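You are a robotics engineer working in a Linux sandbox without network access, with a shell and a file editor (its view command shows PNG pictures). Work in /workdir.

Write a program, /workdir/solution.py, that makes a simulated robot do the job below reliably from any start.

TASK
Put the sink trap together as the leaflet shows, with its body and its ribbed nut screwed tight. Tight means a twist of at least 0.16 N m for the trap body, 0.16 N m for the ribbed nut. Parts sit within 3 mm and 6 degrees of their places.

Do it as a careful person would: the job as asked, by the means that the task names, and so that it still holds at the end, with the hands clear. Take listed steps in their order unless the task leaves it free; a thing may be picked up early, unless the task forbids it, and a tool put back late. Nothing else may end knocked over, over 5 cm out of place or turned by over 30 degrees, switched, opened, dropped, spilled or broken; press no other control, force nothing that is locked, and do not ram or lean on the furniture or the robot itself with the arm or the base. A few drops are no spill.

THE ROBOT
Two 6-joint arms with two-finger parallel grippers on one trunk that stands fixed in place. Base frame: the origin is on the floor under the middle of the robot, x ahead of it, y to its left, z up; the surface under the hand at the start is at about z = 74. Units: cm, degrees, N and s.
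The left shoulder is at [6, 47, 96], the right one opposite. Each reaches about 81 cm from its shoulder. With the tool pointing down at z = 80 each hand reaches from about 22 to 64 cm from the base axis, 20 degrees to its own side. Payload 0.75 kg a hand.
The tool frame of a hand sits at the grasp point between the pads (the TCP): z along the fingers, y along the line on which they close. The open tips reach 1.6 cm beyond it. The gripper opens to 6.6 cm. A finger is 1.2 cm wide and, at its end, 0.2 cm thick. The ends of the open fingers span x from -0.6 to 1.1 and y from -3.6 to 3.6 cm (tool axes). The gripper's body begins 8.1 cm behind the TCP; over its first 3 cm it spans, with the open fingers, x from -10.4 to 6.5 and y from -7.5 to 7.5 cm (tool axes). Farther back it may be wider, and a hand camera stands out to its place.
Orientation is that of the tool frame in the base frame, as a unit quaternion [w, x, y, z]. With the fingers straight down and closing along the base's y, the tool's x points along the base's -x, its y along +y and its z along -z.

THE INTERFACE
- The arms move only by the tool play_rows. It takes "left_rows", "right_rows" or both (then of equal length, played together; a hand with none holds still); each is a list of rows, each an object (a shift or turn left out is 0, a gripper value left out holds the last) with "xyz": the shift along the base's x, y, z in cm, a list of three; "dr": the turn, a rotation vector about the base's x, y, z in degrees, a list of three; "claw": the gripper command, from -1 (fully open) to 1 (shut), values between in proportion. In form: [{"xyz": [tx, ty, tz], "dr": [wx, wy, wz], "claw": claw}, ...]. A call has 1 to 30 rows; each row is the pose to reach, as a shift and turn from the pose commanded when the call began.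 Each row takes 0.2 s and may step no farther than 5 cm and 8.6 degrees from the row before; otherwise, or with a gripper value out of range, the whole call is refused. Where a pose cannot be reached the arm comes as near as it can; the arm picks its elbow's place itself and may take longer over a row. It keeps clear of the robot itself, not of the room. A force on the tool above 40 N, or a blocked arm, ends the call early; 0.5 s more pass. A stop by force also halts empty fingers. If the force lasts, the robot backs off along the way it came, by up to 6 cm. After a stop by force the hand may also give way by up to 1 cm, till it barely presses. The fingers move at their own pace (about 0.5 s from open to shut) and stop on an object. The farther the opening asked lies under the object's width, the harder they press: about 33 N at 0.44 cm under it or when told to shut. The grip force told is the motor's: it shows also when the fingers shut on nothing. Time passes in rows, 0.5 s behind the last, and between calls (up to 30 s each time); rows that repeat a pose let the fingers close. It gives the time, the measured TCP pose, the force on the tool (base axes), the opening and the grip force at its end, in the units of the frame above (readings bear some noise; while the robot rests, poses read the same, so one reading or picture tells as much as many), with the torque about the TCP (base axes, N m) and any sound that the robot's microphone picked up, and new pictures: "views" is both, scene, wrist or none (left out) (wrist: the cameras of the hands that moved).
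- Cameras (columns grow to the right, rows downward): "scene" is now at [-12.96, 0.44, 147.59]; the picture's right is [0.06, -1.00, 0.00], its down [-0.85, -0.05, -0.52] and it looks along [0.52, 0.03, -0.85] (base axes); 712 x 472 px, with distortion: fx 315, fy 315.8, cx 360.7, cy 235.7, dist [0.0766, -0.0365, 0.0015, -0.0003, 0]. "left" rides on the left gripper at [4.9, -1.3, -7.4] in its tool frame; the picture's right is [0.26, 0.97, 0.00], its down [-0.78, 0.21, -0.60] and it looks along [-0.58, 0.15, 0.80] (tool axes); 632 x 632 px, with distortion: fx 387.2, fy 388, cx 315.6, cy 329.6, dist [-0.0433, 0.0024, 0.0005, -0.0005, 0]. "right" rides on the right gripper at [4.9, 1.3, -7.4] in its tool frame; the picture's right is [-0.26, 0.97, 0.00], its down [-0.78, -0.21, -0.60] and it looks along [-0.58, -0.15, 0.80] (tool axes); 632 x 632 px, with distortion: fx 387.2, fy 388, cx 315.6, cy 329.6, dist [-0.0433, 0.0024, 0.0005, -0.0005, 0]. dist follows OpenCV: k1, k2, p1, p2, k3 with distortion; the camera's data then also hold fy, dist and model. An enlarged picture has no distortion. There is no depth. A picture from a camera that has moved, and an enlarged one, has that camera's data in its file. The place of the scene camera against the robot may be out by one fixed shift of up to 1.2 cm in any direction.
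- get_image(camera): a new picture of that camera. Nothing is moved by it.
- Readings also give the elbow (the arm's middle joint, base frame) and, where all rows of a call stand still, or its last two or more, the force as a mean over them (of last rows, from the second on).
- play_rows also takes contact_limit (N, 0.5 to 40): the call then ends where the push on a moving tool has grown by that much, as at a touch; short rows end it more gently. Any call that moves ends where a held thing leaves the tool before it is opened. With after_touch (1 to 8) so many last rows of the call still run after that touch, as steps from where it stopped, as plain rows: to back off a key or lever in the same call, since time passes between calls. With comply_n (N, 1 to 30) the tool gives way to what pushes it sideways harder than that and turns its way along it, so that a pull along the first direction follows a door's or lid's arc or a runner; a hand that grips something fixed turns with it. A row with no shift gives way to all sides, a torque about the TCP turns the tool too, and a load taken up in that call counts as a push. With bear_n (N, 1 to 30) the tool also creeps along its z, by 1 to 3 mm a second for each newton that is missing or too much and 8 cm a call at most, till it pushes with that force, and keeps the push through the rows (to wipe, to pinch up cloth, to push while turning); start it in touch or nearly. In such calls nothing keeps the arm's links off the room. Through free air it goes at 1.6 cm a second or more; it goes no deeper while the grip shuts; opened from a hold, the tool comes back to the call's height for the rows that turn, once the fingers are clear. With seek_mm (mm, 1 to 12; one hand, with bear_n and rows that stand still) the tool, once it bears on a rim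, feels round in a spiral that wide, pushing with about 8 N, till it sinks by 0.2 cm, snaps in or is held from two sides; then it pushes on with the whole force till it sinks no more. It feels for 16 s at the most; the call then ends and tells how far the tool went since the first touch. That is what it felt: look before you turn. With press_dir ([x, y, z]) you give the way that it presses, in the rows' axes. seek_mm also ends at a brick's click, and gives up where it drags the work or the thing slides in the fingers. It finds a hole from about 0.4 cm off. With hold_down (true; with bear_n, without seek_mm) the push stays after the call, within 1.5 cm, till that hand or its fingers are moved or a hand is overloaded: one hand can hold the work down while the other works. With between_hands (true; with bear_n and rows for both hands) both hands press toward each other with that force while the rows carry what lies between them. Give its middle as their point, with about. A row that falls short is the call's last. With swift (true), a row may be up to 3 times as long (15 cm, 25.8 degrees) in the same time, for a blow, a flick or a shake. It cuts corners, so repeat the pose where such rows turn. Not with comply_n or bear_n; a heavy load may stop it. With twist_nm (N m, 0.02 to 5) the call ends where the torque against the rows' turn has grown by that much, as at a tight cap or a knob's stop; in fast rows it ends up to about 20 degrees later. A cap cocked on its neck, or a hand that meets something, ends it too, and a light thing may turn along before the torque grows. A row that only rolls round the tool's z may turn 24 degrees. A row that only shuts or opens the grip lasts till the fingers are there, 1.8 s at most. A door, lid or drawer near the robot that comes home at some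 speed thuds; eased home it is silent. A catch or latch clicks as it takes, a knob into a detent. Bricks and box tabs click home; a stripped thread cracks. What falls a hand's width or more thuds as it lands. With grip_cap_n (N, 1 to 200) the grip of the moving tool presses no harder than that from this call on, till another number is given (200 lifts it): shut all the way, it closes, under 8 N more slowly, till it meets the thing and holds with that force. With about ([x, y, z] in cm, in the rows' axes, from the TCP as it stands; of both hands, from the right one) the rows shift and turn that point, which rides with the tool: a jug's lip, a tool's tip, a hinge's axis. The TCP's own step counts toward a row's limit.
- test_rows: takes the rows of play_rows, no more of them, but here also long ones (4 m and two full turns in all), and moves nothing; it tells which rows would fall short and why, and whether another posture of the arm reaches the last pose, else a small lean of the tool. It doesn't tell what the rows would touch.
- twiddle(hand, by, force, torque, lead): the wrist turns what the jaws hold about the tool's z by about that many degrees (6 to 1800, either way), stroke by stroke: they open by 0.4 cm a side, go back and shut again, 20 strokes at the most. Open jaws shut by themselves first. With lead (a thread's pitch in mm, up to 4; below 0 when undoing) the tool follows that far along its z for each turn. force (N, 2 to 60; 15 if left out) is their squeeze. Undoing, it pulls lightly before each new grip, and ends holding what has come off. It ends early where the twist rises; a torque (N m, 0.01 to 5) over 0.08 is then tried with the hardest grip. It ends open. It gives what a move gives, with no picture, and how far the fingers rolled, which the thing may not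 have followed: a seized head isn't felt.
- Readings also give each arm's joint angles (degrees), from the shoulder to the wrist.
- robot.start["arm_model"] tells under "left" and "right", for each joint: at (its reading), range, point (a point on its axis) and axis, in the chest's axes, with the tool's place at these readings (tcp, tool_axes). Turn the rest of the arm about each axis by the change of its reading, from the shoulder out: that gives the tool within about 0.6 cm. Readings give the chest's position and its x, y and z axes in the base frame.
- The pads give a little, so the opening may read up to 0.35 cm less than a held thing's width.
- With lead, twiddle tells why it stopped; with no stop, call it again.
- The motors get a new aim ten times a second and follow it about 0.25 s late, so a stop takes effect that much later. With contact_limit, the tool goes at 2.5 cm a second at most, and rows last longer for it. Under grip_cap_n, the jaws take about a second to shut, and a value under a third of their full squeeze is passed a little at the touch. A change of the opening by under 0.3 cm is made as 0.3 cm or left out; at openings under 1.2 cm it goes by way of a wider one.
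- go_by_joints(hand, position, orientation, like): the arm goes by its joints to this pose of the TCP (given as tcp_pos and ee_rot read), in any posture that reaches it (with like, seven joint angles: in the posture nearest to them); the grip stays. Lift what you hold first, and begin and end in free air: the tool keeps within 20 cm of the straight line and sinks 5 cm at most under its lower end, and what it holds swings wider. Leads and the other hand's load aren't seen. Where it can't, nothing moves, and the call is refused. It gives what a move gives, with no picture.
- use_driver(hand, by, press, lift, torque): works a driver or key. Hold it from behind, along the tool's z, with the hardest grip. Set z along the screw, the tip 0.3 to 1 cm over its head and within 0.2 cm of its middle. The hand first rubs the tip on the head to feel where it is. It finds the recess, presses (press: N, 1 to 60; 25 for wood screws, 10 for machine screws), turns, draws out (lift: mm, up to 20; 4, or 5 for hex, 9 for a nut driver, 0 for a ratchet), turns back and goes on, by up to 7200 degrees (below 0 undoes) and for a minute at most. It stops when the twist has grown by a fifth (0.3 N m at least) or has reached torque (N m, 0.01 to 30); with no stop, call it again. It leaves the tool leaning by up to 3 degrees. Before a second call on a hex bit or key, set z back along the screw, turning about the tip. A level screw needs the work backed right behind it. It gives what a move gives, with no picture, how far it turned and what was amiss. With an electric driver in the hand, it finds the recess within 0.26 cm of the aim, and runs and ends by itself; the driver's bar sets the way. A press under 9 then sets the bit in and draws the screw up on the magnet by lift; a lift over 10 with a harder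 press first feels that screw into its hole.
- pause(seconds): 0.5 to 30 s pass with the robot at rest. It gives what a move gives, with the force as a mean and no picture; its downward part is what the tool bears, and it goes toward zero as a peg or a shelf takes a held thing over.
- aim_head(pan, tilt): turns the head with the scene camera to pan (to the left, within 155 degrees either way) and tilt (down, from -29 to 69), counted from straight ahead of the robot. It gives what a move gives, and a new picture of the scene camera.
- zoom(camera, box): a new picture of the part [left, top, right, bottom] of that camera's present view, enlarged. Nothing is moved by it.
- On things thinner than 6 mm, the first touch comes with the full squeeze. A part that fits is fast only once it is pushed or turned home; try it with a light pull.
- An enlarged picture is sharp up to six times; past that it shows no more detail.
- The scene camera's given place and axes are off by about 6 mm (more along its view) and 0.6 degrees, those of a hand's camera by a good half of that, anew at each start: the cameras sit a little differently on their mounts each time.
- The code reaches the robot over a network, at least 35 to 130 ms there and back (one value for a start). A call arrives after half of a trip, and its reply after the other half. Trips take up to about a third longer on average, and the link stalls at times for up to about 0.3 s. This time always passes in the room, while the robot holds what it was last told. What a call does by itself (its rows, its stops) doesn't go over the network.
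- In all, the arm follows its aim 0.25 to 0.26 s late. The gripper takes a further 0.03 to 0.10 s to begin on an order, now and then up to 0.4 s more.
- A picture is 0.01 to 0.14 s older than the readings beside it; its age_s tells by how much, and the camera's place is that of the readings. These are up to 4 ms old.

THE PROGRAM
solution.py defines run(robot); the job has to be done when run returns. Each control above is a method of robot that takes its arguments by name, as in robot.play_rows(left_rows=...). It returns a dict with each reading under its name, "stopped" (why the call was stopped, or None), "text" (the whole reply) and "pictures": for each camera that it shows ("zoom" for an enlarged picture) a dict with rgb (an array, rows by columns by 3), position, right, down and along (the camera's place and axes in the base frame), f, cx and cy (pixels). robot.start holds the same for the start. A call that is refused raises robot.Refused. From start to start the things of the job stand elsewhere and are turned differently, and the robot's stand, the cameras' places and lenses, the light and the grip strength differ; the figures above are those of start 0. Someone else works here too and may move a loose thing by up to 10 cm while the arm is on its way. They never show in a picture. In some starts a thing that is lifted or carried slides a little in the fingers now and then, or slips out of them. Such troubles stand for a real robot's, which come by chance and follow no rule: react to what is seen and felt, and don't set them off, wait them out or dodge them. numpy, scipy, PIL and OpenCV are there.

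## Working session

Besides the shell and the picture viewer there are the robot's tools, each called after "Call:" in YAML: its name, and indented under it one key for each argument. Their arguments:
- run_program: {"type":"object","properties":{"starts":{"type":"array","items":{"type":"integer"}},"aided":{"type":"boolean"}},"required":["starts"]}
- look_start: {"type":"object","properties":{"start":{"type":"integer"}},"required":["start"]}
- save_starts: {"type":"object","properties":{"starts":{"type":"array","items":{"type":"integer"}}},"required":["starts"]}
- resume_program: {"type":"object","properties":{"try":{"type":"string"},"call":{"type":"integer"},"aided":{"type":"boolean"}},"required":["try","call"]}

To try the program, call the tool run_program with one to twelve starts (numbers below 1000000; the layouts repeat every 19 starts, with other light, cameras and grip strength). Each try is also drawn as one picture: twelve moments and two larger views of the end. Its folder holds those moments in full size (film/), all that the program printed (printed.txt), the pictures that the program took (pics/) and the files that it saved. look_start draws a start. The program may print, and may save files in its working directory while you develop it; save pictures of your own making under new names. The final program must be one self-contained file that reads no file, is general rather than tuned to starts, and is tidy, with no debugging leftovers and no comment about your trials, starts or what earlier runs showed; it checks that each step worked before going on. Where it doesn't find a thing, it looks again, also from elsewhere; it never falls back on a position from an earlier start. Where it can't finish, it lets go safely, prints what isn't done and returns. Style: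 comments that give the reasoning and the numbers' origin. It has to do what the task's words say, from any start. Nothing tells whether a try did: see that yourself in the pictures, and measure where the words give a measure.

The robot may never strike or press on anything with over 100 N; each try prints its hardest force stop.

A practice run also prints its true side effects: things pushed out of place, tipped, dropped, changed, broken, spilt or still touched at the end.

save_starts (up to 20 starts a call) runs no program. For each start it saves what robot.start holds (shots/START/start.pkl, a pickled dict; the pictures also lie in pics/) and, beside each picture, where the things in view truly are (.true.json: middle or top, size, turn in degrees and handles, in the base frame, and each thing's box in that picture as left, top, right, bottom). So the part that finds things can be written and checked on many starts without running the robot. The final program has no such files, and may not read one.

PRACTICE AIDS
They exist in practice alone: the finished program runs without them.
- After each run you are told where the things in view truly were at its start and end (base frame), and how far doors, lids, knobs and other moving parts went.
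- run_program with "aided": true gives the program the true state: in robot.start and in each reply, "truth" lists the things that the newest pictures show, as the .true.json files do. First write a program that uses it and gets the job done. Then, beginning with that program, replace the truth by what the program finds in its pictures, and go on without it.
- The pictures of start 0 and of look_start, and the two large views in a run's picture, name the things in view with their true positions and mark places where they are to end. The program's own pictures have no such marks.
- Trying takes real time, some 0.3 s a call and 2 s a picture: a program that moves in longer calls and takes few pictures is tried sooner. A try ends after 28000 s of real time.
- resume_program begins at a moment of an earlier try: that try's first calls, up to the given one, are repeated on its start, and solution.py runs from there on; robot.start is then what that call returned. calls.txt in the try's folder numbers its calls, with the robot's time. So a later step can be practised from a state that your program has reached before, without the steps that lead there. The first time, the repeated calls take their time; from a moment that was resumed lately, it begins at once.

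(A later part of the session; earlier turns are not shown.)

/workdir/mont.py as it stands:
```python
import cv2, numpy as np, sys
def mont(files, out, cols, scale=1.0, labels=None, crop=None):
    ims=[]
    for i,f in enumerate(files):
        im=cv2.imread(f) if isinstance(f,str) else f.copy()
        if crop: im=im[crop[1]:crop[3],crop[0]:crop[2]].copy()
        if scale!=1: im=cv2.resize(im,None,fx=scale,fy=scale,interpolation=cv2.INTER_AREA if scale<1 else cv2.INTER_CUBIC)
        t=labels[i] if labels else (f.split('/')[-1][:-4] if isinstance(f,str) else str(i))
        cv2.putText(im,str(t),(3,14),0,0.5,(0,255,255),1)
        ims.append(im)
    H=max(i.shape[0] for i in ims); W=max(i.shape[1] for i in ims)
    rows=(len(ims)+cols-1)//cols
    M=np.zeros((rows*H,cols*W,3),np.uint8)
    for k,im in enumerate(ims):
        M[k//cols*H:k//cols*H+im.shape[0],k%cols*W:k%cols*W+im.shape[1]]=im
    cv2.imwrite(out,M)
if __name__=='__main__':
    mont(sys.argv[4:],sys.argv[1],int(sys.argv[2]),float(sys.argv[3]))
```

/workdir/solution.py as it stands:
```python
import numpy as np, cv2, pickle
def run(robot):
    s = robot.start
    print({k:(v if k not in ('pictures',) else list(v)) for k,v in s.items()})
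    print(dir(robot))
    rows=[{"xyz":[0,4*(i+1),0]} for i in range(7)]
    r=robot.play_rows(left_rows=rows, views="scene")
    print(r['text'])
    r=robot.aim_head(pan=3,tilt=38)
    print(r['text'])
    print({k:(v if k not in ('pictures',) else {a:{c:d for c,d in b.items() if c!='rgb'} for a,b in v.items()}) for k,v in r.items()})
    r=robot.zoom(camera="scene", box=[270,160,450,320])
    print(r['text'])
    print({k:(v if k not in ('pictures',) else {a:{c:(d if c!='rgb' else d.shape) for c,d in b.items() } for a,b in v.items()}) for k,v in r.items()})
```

View /workdir/v/m1.png

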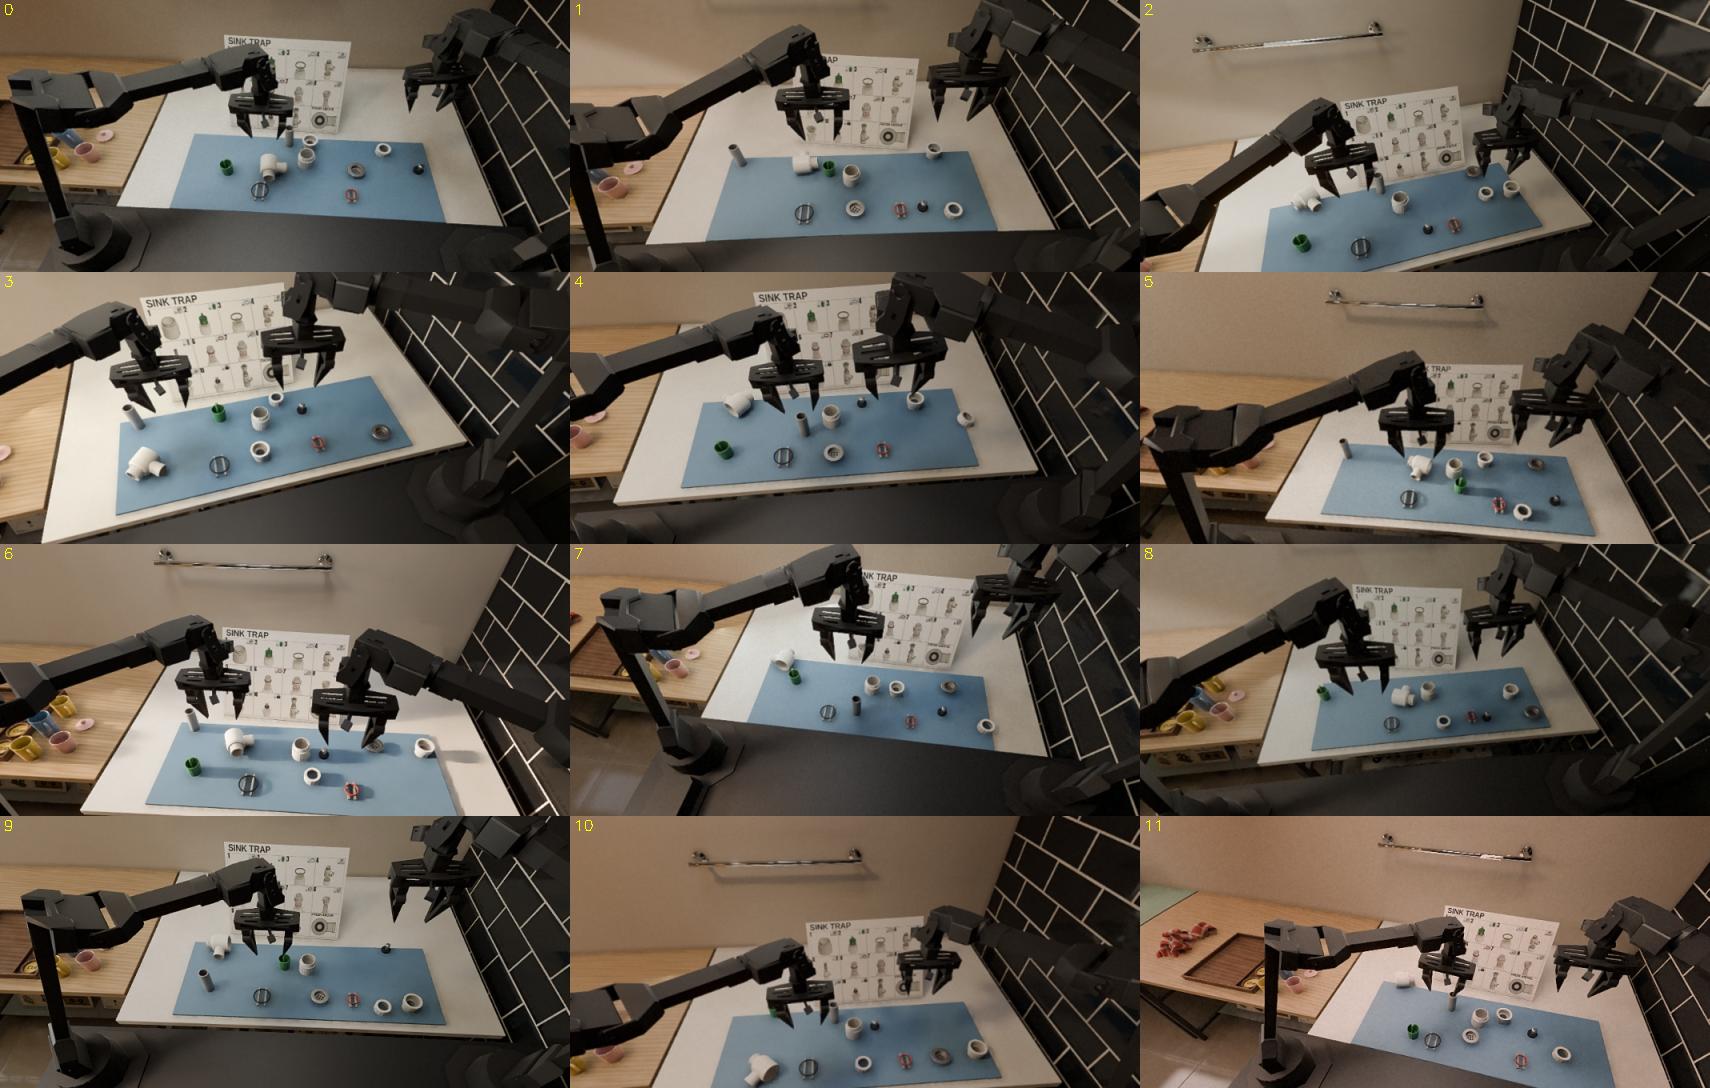

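View /workdir/v/m2.png

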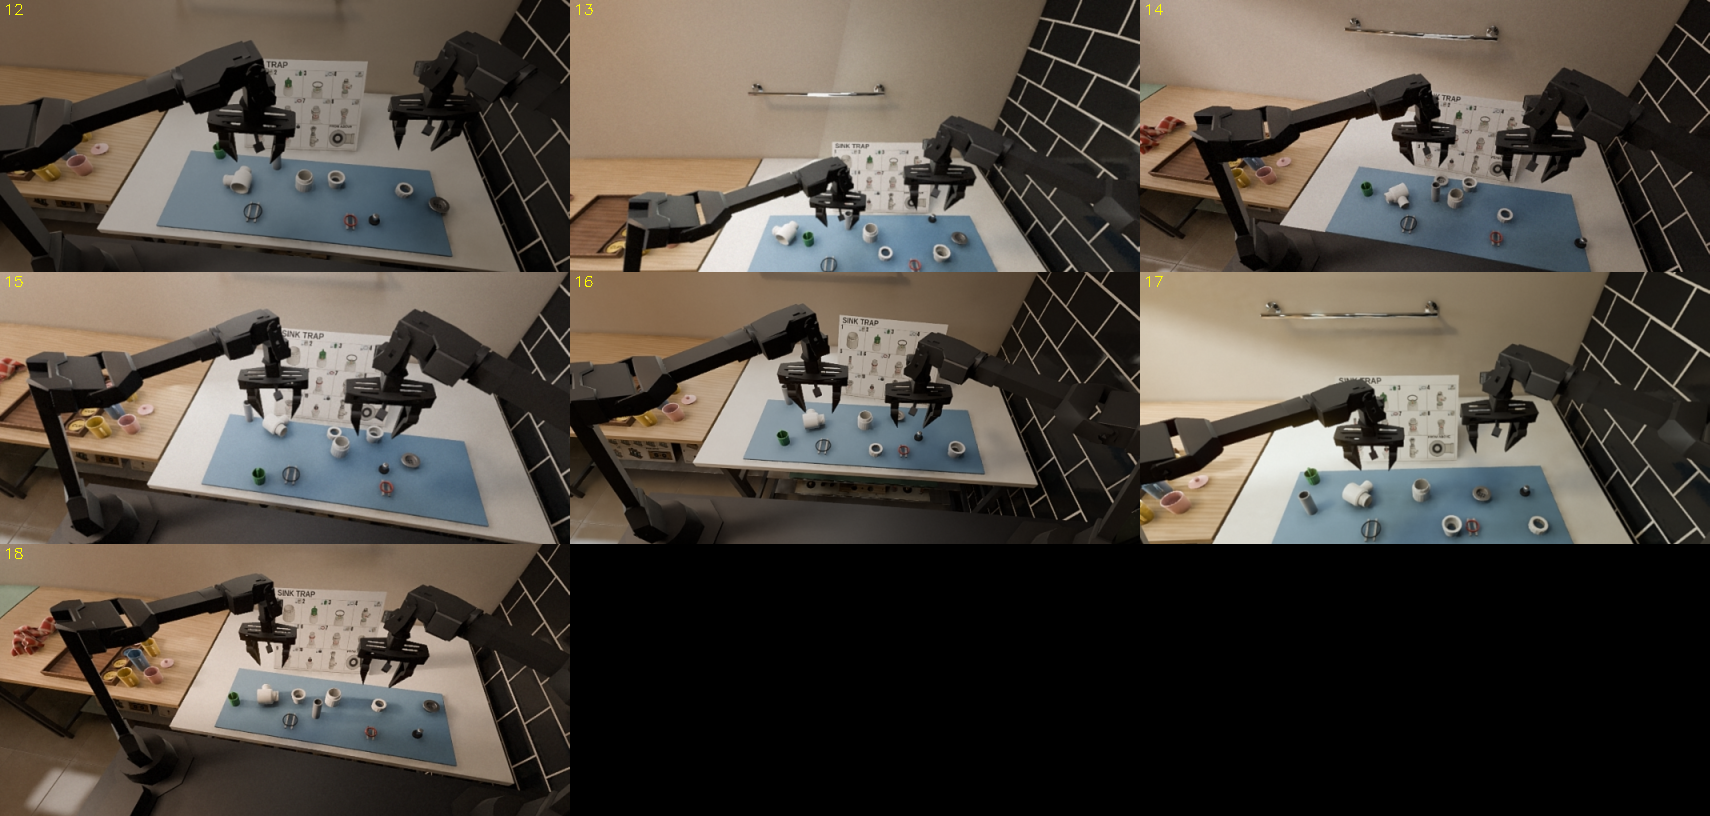

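```bash
cd /workdir; cat > lib0.py <<'EOF'
import numpy as np, cv2, pickle
from scipy.spatial.transform import Rotation as Rot
def q2R(q): return Rot.from_quat([q[1],q[2],q[3],q[0]]).as_matrix()
def rv(v): return Rot.from_rotvec(np.radians(v)).as_matrix()
def Rz(a): return rv([0,0,a])
DOWN=np.diag([-1.,1,-1])
class Arm:
    def __init__(s,robot,side):
        s.r=robot; s.side=side; s.last=robot.start
        s.p=np.array(robot.start[side+'_tcp_pos']); s.R=q2R(robot.start[side+'_ee_rot'])
    def go(s,p,R=None,step=4.,**kw):
        p=np.array(p,float); R=s.R if R is None else R
        d=p-s.p; w=np.degrees(Rot.from_matrix(R@s.R.T).as_rotvec())
        n=int(max(1,np.ceil(np.linalg.norm(d)/step),np.ceil(np.linalg.norm(w)/8)))
        rows=[{'xyz':list(d*(i+1)/n),'dr':list(w*(i+1)/n)} for i in range(n)]
        s.last=s.r.play_rows(**{s.side+'_rows':rows},**kw)
        s.p=p; s.R=R
        return s.last
def look_R(cam_side,along,up_hint):
    pass
EOF
cat lib0.py > solution.py; cat >> solution.py <<'EOF'
def box_at(pic,P,half):
    d=np.array(P)-pic['position']; z=d@pic['along']
    u=pic['cx']+pic['f']*(d@pic['right'])/z; v=pic['cy']+pic['f']*(d@pic['down'])/z
    h=half*pic['f']/z
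    H,W=pic['rgb'].shape[:2]
    return [int(max(0,u-h)),int(max(0,v-h)),int(min(W,u+h)),int(min(H,v+h))]
def run(robot):
    T={t['name']:t for t in robot.start['truth']}
    L=Arm(robot,'left'); R=Arm(robot,'right')
    # leaflet by the left wrist camera
    for y,z in [(14,94),(-2,94),(14,86),(-2,86)]:
        r=L.go([52,y,z+4],rv([0,-35,0])@DOWN,views='wrist')
    r=L.go([34,30,100],DOWN)
    r=robot.aim_head(pan=3,tilt=38)
    for b in [[305,185,375,235],[355,190,425,240],[305,215,375,265],[355,220,425,270],[305,245,375,295],[355,250,425,300]]:
        robot.zoom(camera='scene',box=b)
    for n in ['dirt basket','trap seal','trap body','inlet pipe','trap bowl','waste socket','waste grid','pipe washer','ribbed nut','waste stopper']:
        c=np.array(T[n]['centre'])
        A=L if n in ['dirt basket','trap seal','trap body','inlet pipe','trap bowl'] else R
        if n=='waste socket': L.go([34,30,100],DOWN)
        top=T[n]['foot_top_z'][1]
        for off,Rm in [([-9,0,8],DOWN),([4,0,8],rv([0,25,0])@DOWN)]:
            p=np.array([c[0],c[1],max(top,78)])+off
            A.go([A.p[0],A.p[1],92]); A.go([p[0],p[1],92],Rm)
            r=A.go(p,Rm,views='wrist')
            pic=r['pictures'][A.side]
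            print(n,r[A.side+'_tcp_pos'],p)
            try: robot.zoom(camera=A.side,box=box_at(pic,c,6))
            except Exception as e: print(e)
EOF
```

```text
(no output)
```

Call:
run_program:
  starts: [0]
  aided: true

```text
start 0: the program ran to its end; ended at 83 s after 93 calls; force stops 0; side effects: none; picture: runs/003_start0/film.png
truly, at the start (base frame, cm): dirt basket middle [37.0, 23.5, 78.2], turned -110.0 degrees; trap seal middle [29.5, 11.5, 75.8], turned -90.0 degrees; inlet pipe middle [50.6, 2.9, 79.0], turned 33.0 degrees; pipe washer middle [29.5, -18.5, 75.9], turned -90.0 degrees; waste socket middle [49.8, -4.6, 76.8], turned 69.0 degrees; waste grid middle [39.1, -20.7, 75.7], turned 122.0 degrees; waste stopper middle [40.8, -41.9, 76.4], turned 60.0 degrees; trap body middle [37.2, 7.7, 77.4], turned -85.0 degrees; ribbed nut middle [48.6, -31.0, 75.9], turned 177.0 degrees; trap bowl middle [42.0, -3.5, 77.6], turned -90.0 degrees; prep board middle [38.0, -3.5, 74.8], turned -90.0 degrees; leaflet middle [67.9, 5.2, 87.3], turned -92.0 degrees
truly, at the end (base frame, cm): dirt basket middle [37.0, 23.5, 78.2], turned -110.0 degrees; trap seal middle [29.5, 11.5, 75.8], turned -90.0 degrees; inlet pipe middle [50.6, 2.9, 79.0], turned 33.0 degrees; pipe washer middle [29.5, -18.5, 75.9], turned -90.0 degrees; waste socket middle [49.8, -4.6, 76.8], turned 69.0 degrees; waste grid middle [39.1, -20.7, 75.7], turned 122.0 degrees; waste stopper middle [40.8, -41.9, 76.4], turned 60.0 degrees; trap body middle [37.2, 7.7, 77.4], turned -85.0 degrees; ribbed nut middle [48.6, -31.0, 75.9], turned 177.0 degrees; trap bowl middle [42.0, -3.5, 77.6], turned -90.0 degrees; prep board middle [38.0, -3.5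, 74.8], turned -90.0 degrees
dirt basket [27.89, 26.04, 90.77] [28.  23.5 89.6]
dirt basket [40.89, 26.05, 90.34] [41.  23.5 89.6]
trap seal [20.34, 14.22, 86.9] [20.5 11.5 86. ]
trap seal [33.27, 14.16, 86.87] [33.5 11.5 86. ]
trap body [27.95, 10.41, 89.91] [28.2  7.7 89.1]
trap body [40.93, 10.17, 89.88] [41.2  7.7 89.1]
inlet pipe [41.41, 5.67, 90.01] [41.6  2.9 91.3]
inlet pipe [44.67, 5.75, 89.2] [54.6  2.9 91.3]
trap bowl [23.3, -0.75, 89.17] [33.  -3.5 88.4]
trap bowl [36.12, -0.49, 87.51] [46.  -3.5 88.4]
waste socket [40.93, -4.67, 87.27] [40.8 -4.6 86.8]
waste socket [43.74, -4.88, 84.45] [53.8 -4.6 86.8]
waste grid [20.38, -20.84, 86.83] [ 30.1 -20.7  86. ]
waste grid [33.33, -20.84, 86.55] [ 43.1 -20.7  86. ]
pipe washer [10.9, -18.71, 86.89] [ 20.5 -18.5  86. ]
pipe washer [23.93, -18.63, 86.71] [ 33.5 -18.5  86. ]
ribbed nut [29.96, -31.07, 86.65] [ 39.6 -31.   86. ]
ribbed nut [42.83, -31.14, 86.74] [ 52.6 -31.   86. ]
waste stopper [22.24, -41.83, 86.83] [ 31.8 -41.9  86.1]
waste stopper [35.1, -42.04, 86.94] [ 44.8 -41.9  86.1]
```

```bash
cd /workdir; cat runs/003_start0/calls.txt | cut -c1-250 | head -100; ls runs/003_start0/pics | grep png | tr '\n' ' '; python3 mont.py v/m1.png 2 1 runs/003_start0/pics/00[1-4]_left.png; python3 mont.py v/m2.png 2 1 runs/003_start0/pics/00[6-9]_zoom.png runs/003_start0/pics/01[01]_zoom.png
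```

```text
1 1.6 s play_rows
2 3.1 s play_rows
3 5.0 s play_rows
4 6.3 s play_rows
5 8.9 s play_rows
6 10.3 s aim_head
7 10.4 s zoom
8 10.4 s zoom
9 10.5 s zoom
10 10.6 s zoom
11 10.7 s zoom
12 10.8 s zoom
13 11.8 s play_rows
14 13.0 s play_rows
15 13.8 s play_rows
16 13.8 s zoom
17 14.6 s play_rows
18 16.0 s play_rows
19 16.8 s play_rows
20 16.9 s zoom
21 17.7 s play_rows
22 19.5 s play_rows
23 20.5 s play_rows
24 20.6 s zoom
25 21.6 s play_rows
26 22.9 s play_rows
27 23.9 s play_rows
28 24.0 s zoom
29 25.0 s play_rows
30 26.4 s play_rows
31 27.2 s play_rows
32 27.3 s zoom
33 28.1 s play_rows
34 29.5 s play_rows
35 30.3 s play_rows
36 30.4 s zoom
37 31.2 s play_rows
38 32.6 s play_rows
39 33.5 s play_rows
40 33.6 s zoom
41 34.4 s play_rows
42 35.7 s play_rows
43 36.5 s play_rows
44 36.6 s zoom
45 37.4 s play_rows
46 39.3 s play_rows
47 40.1 s play_rows
48 40.1 s zoom
49 41.0 s play_rows
50 42.4 s play_rows
51 43.1 s play_rows
52 43.2 s zoom
53 45.8 s play_rows
54 47.0 s play_rows
55 49.3 s play_rows
56 50.3 s play_rows
57 50.4 s zoom
58 51.4 s play_rows
59 52.5 s play_rows
60 53.5 s play_rows
61 53.6 s zoom
62 54.6 s play_rows
63 57.0 s play_rows
64 58.0 s play_rows
65 58.1 s zoom
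66 59.1 s play_rows
67 60.5 s play_rows
68 61.4 s play_rows
69 61.5 s zoom
70 62.5 s play_rows
71 64.3 s play_rows
72 65.3 s play_rows
73 65.4 s zoom
74 66.4 s play_rows
75 67.8 s play_rows
76 68.8 s play_rows
77 68.8 s zoom
78 69.8 s play_rows
79 71.2 s play_rows
80 72.2 s play_rows
81 72.3 s zoom
82 73.3 s play_rows
83 74.7 s play_rows
84 75.7 s play_rows
85 75.8 s zoom
86 76.8 s play_rows
87 78.5 s play_rows
88 79.5 s play_rows
89 79.6 s zoom
90 80.6 s play_rows
91 82.1 s play_rows
92 83.1 s play_rows
93 83.2 s zoom
000_left.png 000_right.png 000_scene.png 001_left.png 002_left.png 003_left.png 004_left.png 007_scene.png 008_zoom.png 009_zoom.png 010_zoom.png 011_zoom.png 012_zoom.png 013_zoom.png 016_left.png 017_zoom.png 021_left.png 022_zoom.png 025_left.png 026_zoom.png 030_left.png 031_zoom.png 034_left.png 036_zoom.png 039_left.png 040_zoom.png 044_left.png 045_zoom.png 048_left.png 049_zoom.png 053_left.png 054_zoom.png 057_left.png 058_zoom.png 063_right.png 064_zoom.png 068_right.png 069_zoom.png 073_right.png 074_zoom.png 077_right.png 078_zoom.png 082_right.png 083_zoom.png 087_right.png 088_zoom.png 091_right.png 092_zoom.png 096_right.png 097_zoom.png 101_right.png 102_zoom.png 105_right.png 106_zoom.png 
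```

View /workdir/v/m1.png

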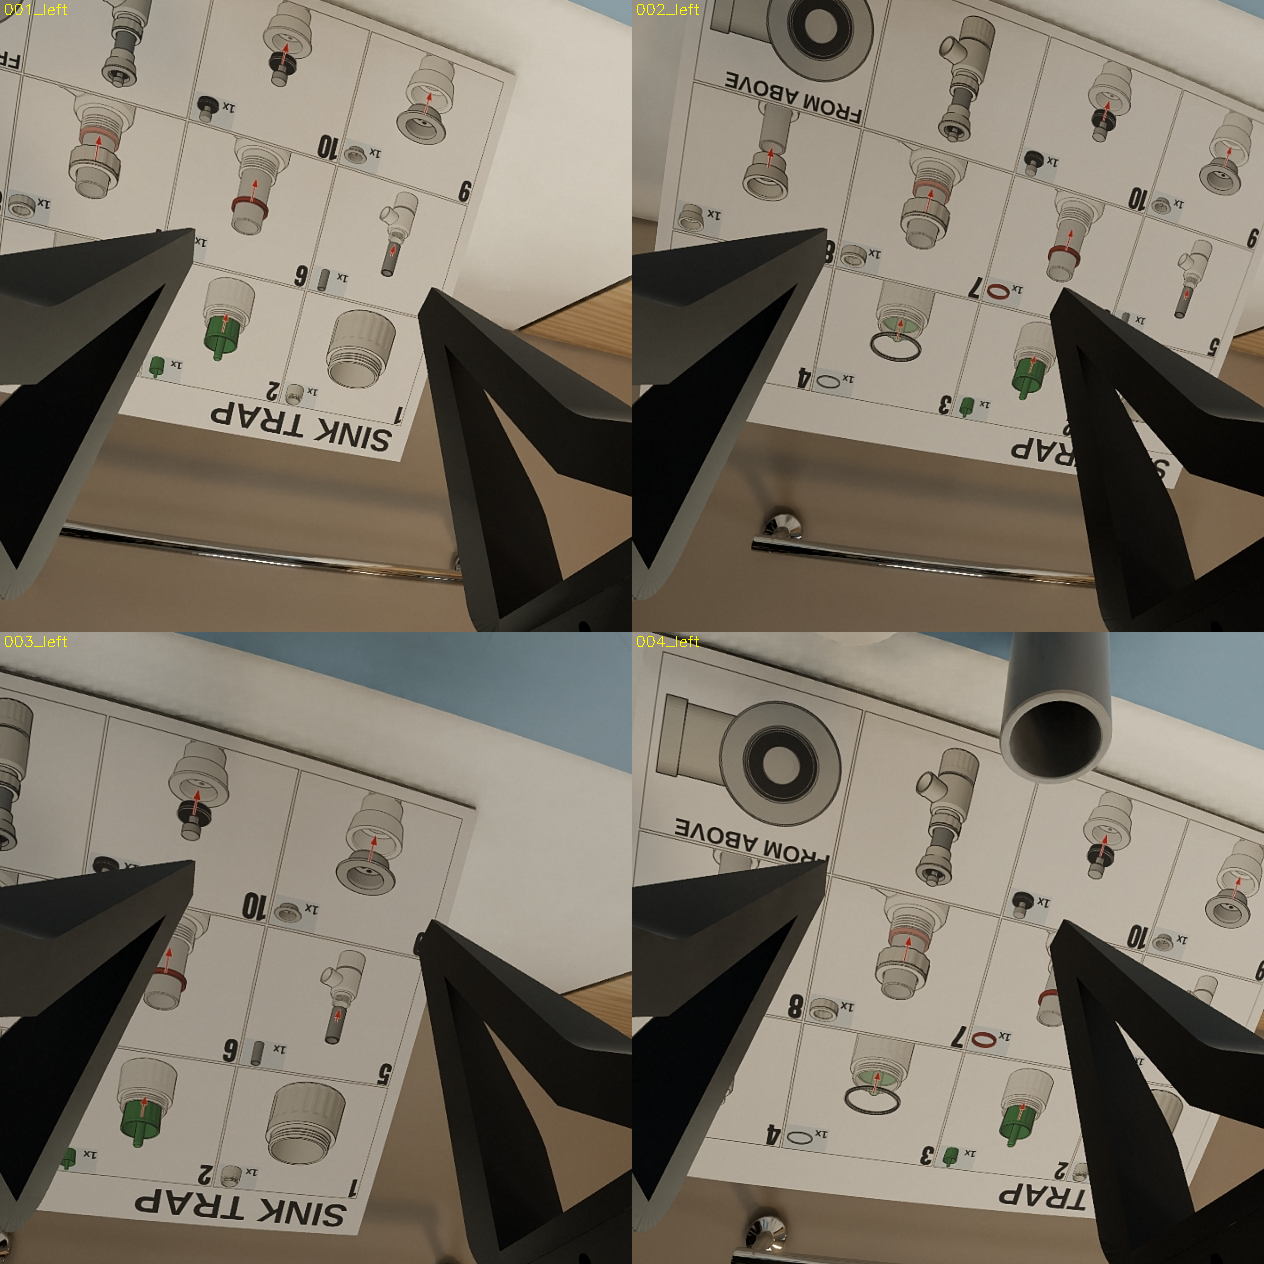

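View /workdir/v/m2.png

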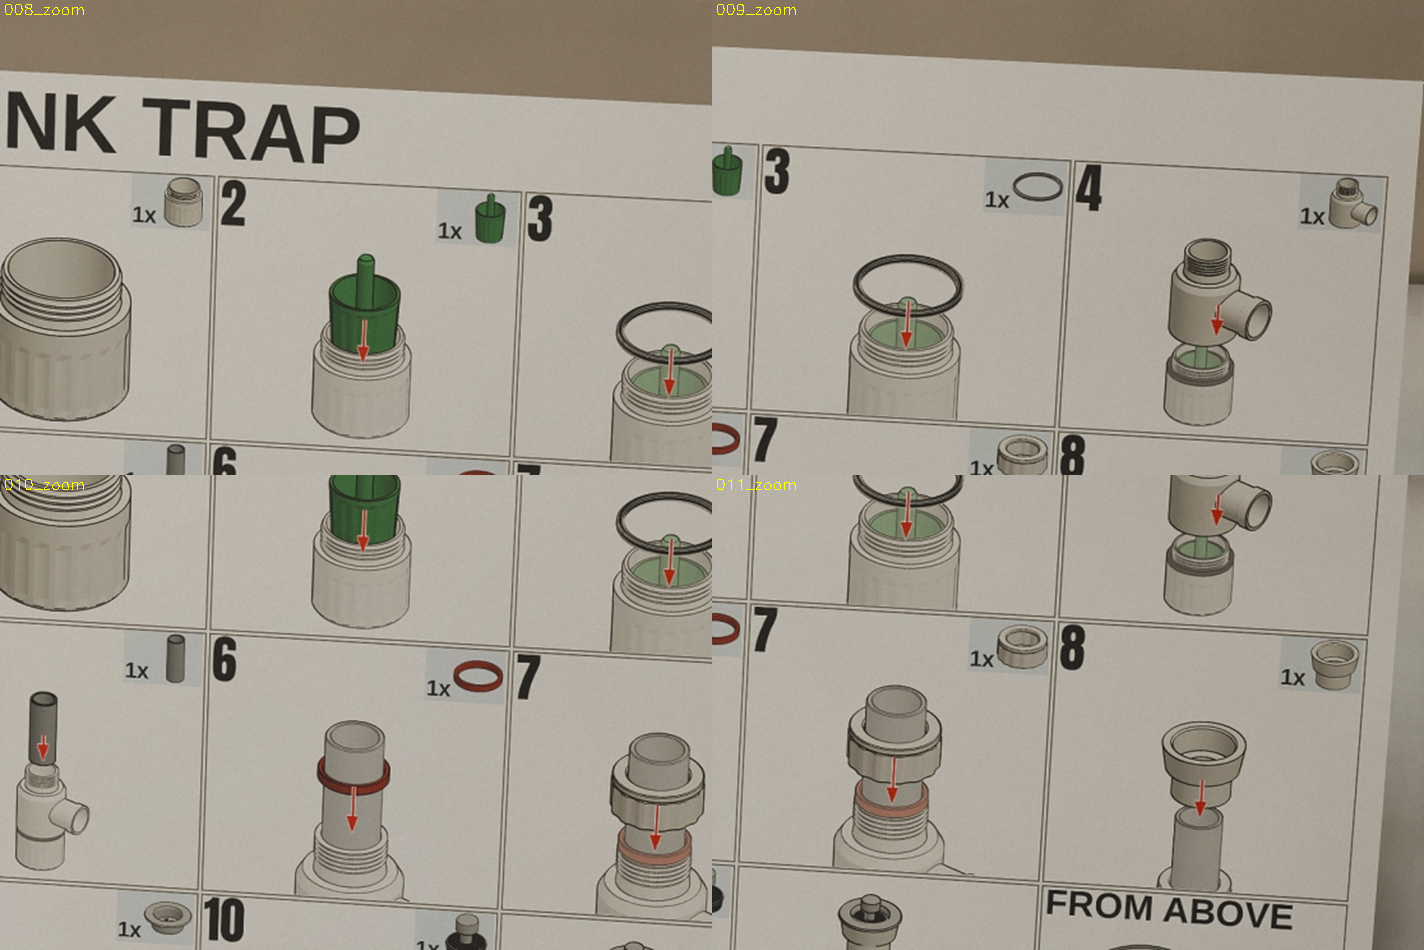

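```bash
cd /workdir; P=runs/003_start0/pics; python3 mont.py v/m1.png 4 0.7 $P/01[7]_zoom.png $P/0[2-5]*_zoom.png $P/012_zoom.png $P/013_zoom.png;  python3 mont.py v/m2.png 4 0.7 $P/0[6-9]*_zoom.png $P/1*_zoom.png
```

```text
(no output)
```

View /workdir/v/m1.png

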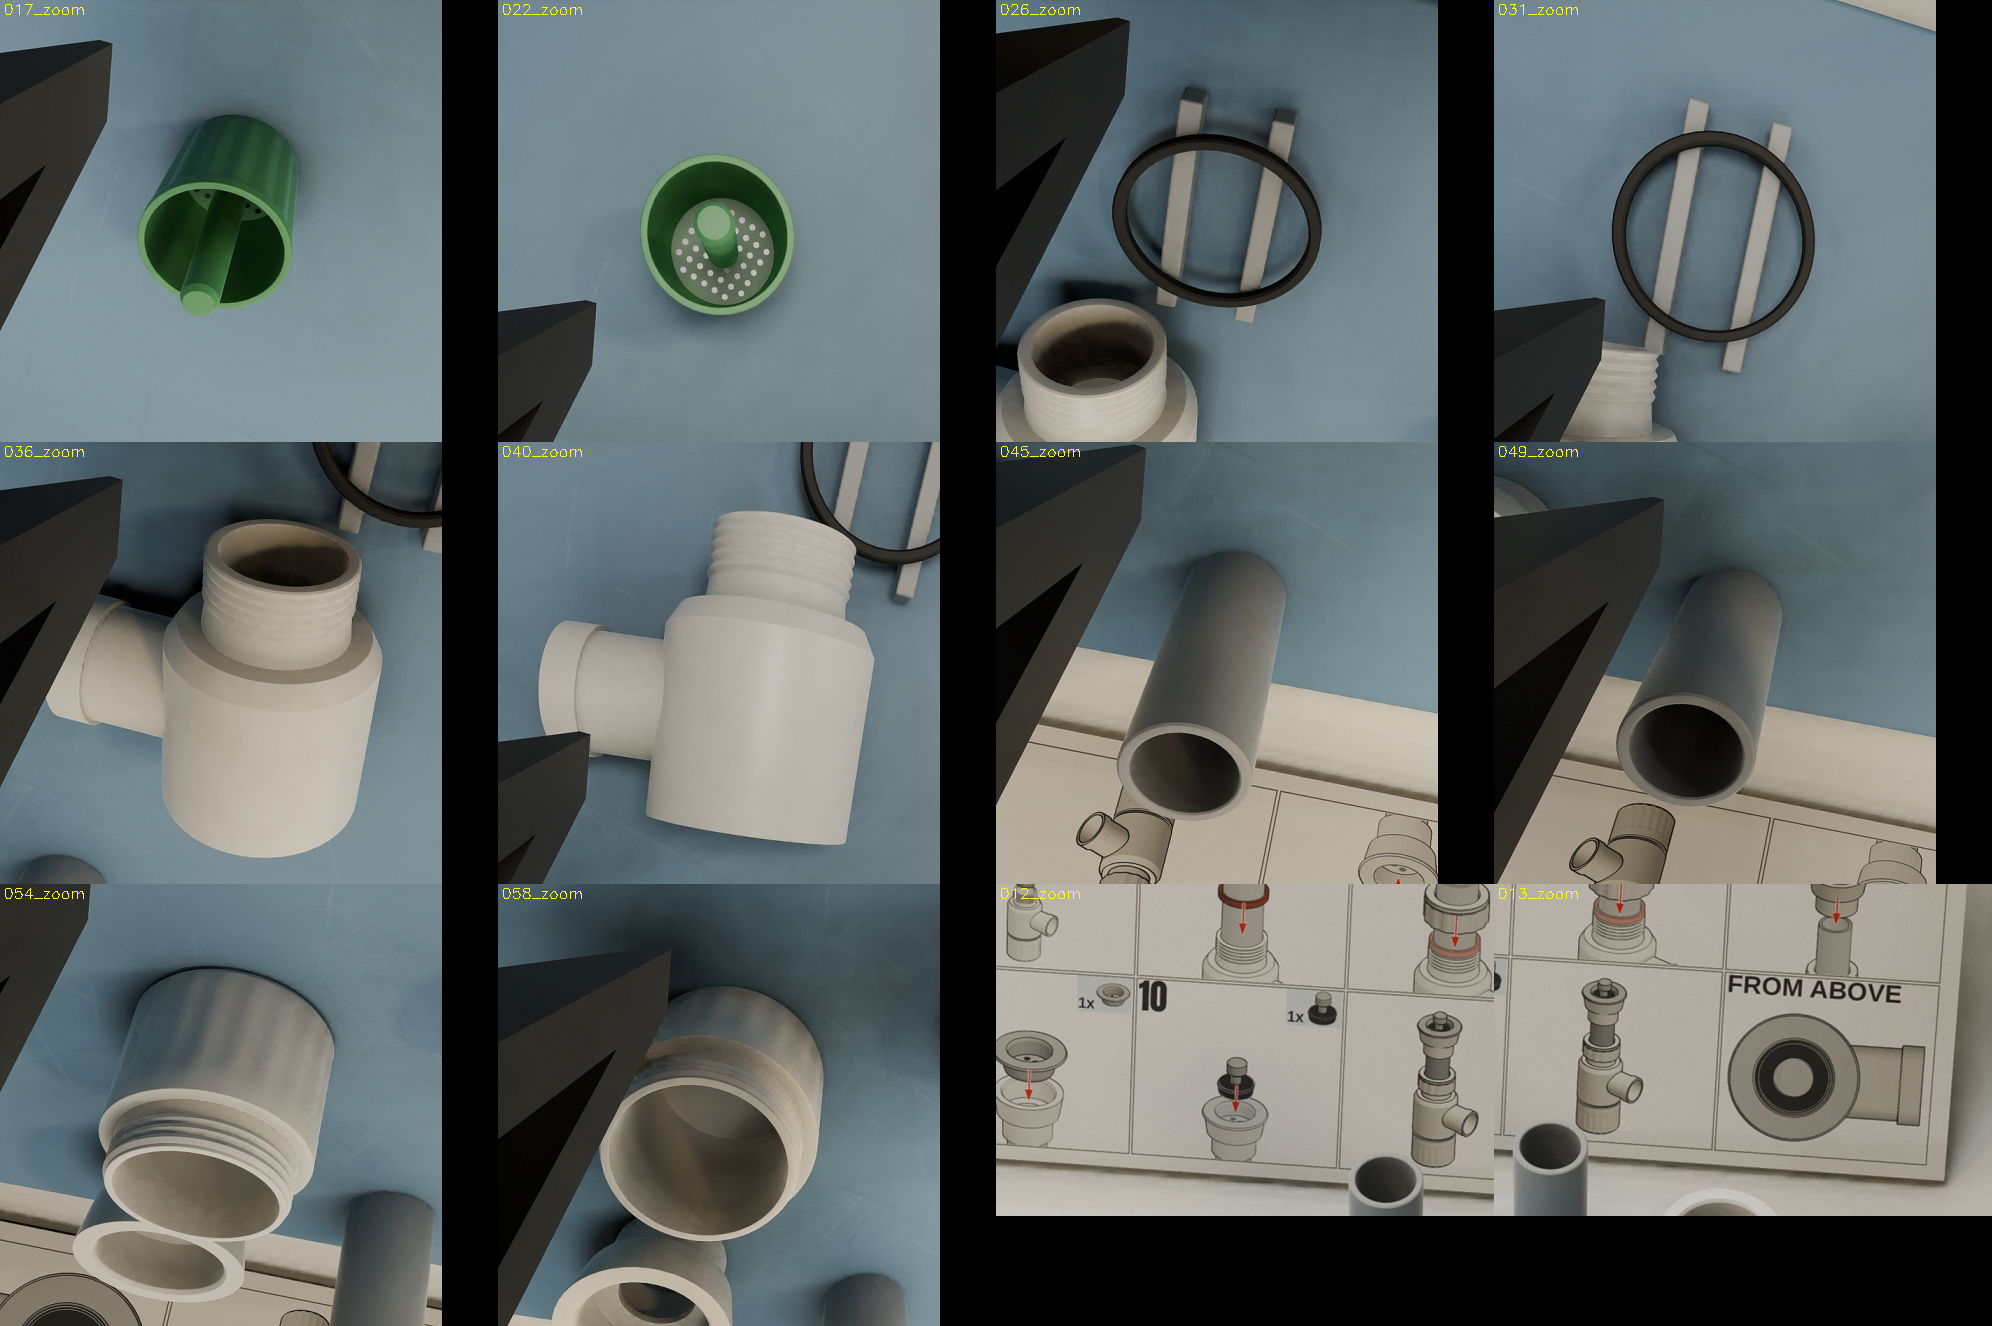

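View /workdir/v/m2.png

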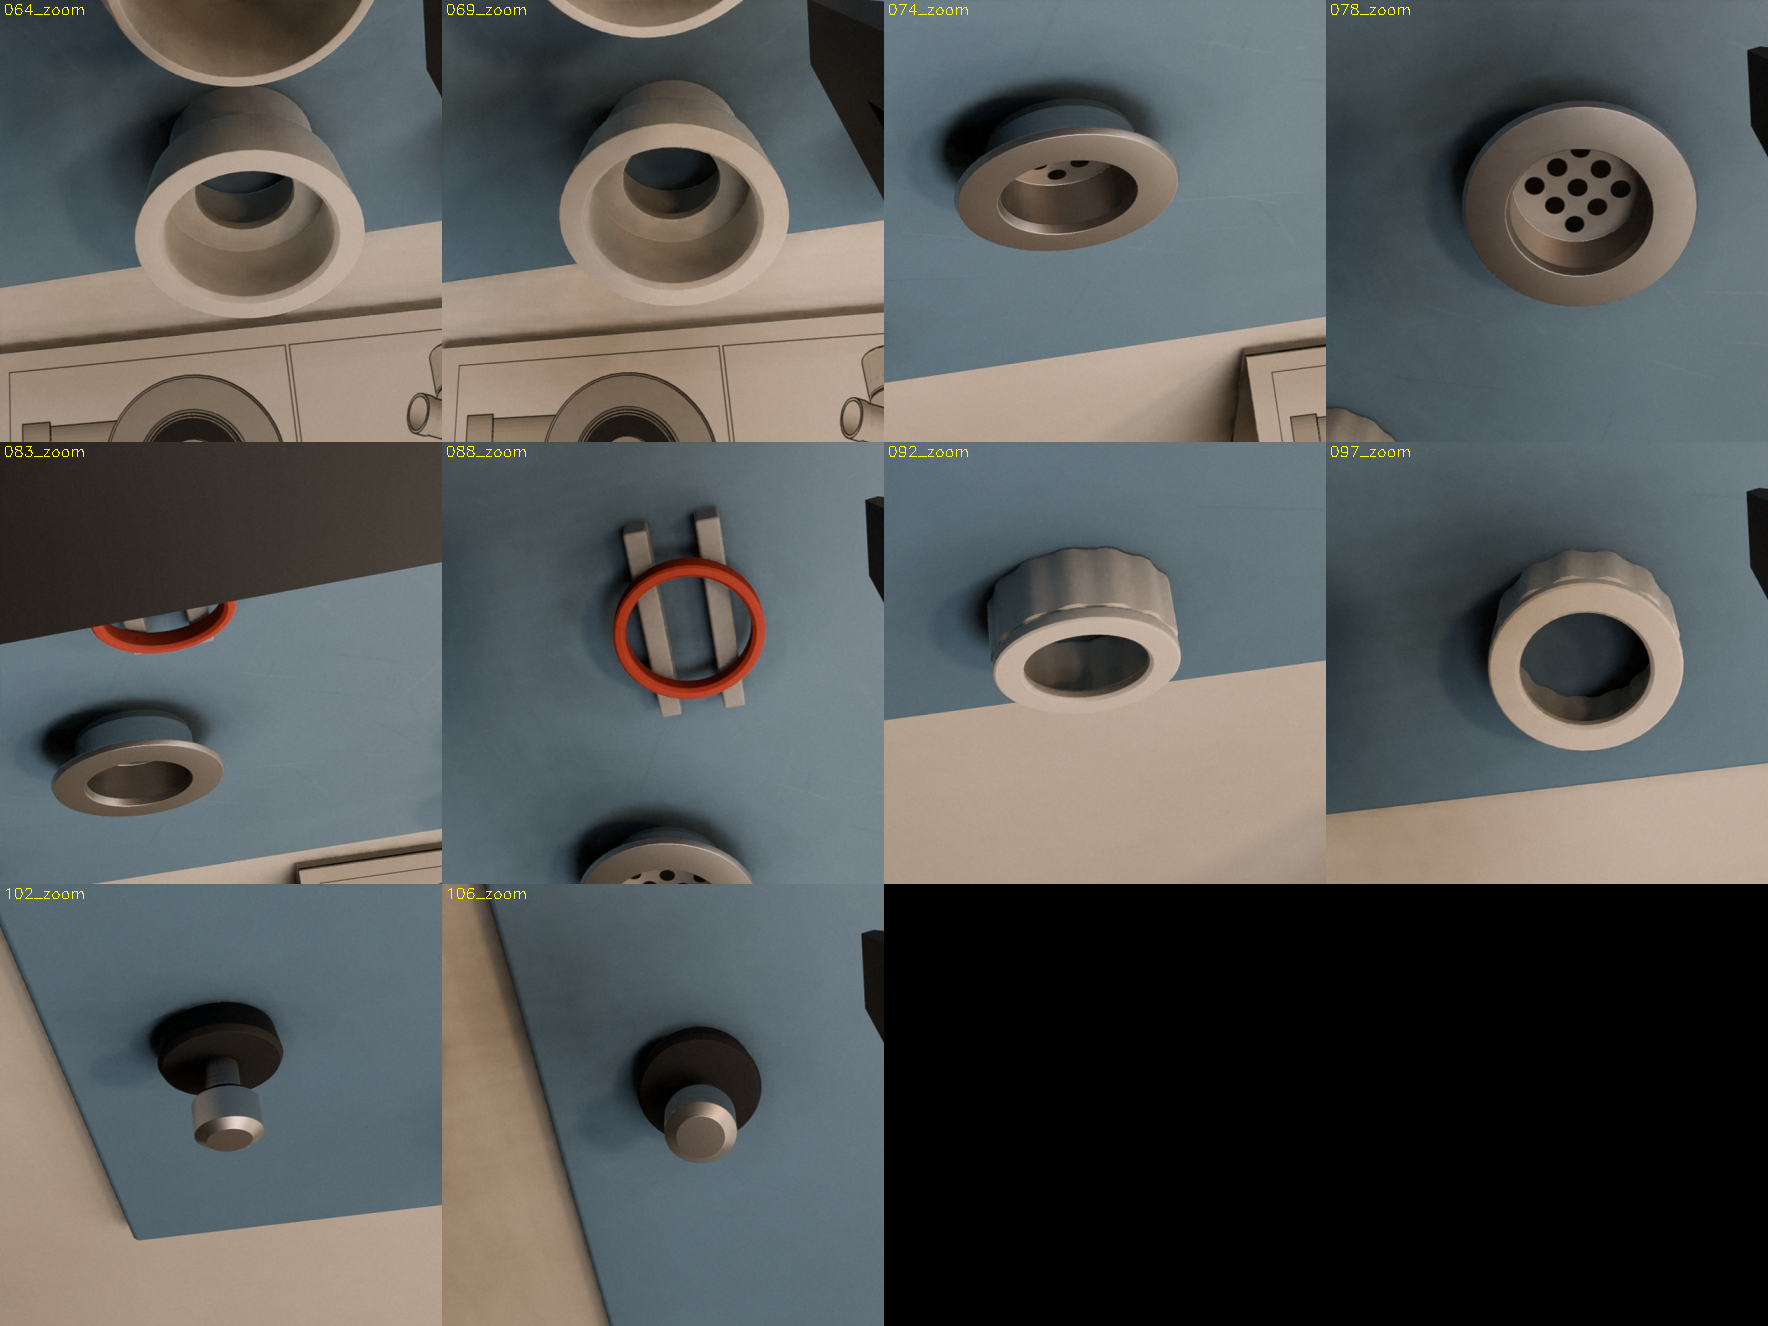

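```bash
cd /workdir; cat > lib0.py <<'EOF'
import numpy as np, cv2, pickle
from scipy.spatial.transform import Rotation as Rot
np.set_printoptions(precision=2,suppress=True,linewidth=200)
def q2R(q): return Rot.from_quat([q[1],q[2],q[3],q[0]]).as_matrix()
def rv(v): return Rot.from_rotvec(np.radians(v)).as_matrix()
def vr(R): return np.degrees(Rot.from_matrix(R).as_rotvec())
def Rz(a): return rv([0,0,a])
DOWN=np.diag([-1.,1,-1])
class Arm:
    def __init__(s,robot,side):
        s.r=robot; s.side=side; s.upd(robot.start)
    def upd(s,r):
        s.last=r; s.p=np.array(r[s.side+'_tcp_pos']); s.R=q2R(r[s.side+'_ee_rot']); s.q=np.array(r[s.side+'_joint angles'])
        s.f=np.array(r[s.side+'_force']); s.t=np.array(r[s.side+'_torque']); s.w=r[s.side+'_gripper_width']
        if r['stopped']: print('STOP',r['stopped'])
        return r
    def rows(s,rows,**kw): return s.upd(s.r.play_rows(**{s.side+'_rows':rows},**kw))
    def rel(s,d,w=(0,0,0),step=4.,hold=0,**kw):
        d=np.array(d,float); w=np.array(w,float)
        n=int(max(1,np.ceil(np.linalg.norm(d)/step),np.ceil(np.linalg.norm(w)/8)))
        rows=[{'xyz':list(d*(i+1)/n),'dr':list(w*(i+1)/n)} for i in range(n)]
        return s.rows(rows+[rows[-1]]*hold,**kw)
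    def go(s,p,R=None,**kw):
        R=s.R if R is None else R
        return s.rel(np.array(p,float)-s.p,vr(R@s.R.T),**kw)
    def claw(s,c,**kw): return s.rows([{'claw':c}],**kw)
def box_at(pic,P,half):
    d=np.array(P)-pic['position']; z=d@pic['along']
    u=pic['cx']+pic['f']*(d@pic['right'])/z; v=pic['cy']+pic['f']*(d@pic['down'])/z
    h=half*pic['f']/z
    H,W=pic['rgb'].shape[:2]
    return [int(max(0,u-h)),int(max(0,v-h)),int(min(W,u+h)),int(min(H,v+h))]
def truth(r,n):
    for t in r.get('truth',[]):
        if t['name'].endswith(n): return t
EOF
cat lib0.py > solution.py; cat >> solution.py <<'EOF'
def run(robot):
    L=Arm(robot,'left'); R=Arm(robot,'right')
    L.go([30,30,100],DOWN)
    c=np.array(truth(robot.start,'bowl')['centre'])
    R.go([c[0]-5,c[1]-5,92],DOWN,views='wrist')
    print(R.last['text'])
    # small steps
    for ax in range(3):
        for sgn in (1,-1,-1,1):
            out=[]
            for i in range(5):
                p0=R.p.copy(); d=np.zeros(3); d[ax]=0.1*sgn
                R.rel(d); out.append(R.p-p0)
            print(ax,sgn,' '.join(str(o) for o in out),R.f)
    R.go([c[0],c[1],88],DOWN,views='wrist'); R.go([c[0],c[1],88],DOWN)
    R.go([c[0],c[1],83],DOWN,views='both'); print(R.p)
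    R.go([c[0],c[1],80.8],DOWN,step=0.5,contact_limit=8,views='both'); print(R.last['text'])
    R.claw(1,views='both'); print(R.last['text'])
    R.rel([0,0,2],step=0.5,contact_limit=15,views='both'); print(R.last['text']); print(truth(R.last,'bowl'))
    R.rel([-8,0,0],step=1,contact_limit=15,views='both'); print(R.p,truth(R.last,'bowl'))
    R.rel([0,0,-3],step=0.3,contact_limit=6,views='both'); print(R.last['text'],truth(R.last,'bowl'))
    R.claw(-1); R.rel([0,0,8],views='both')
EOF
```

```text
(no output)
```

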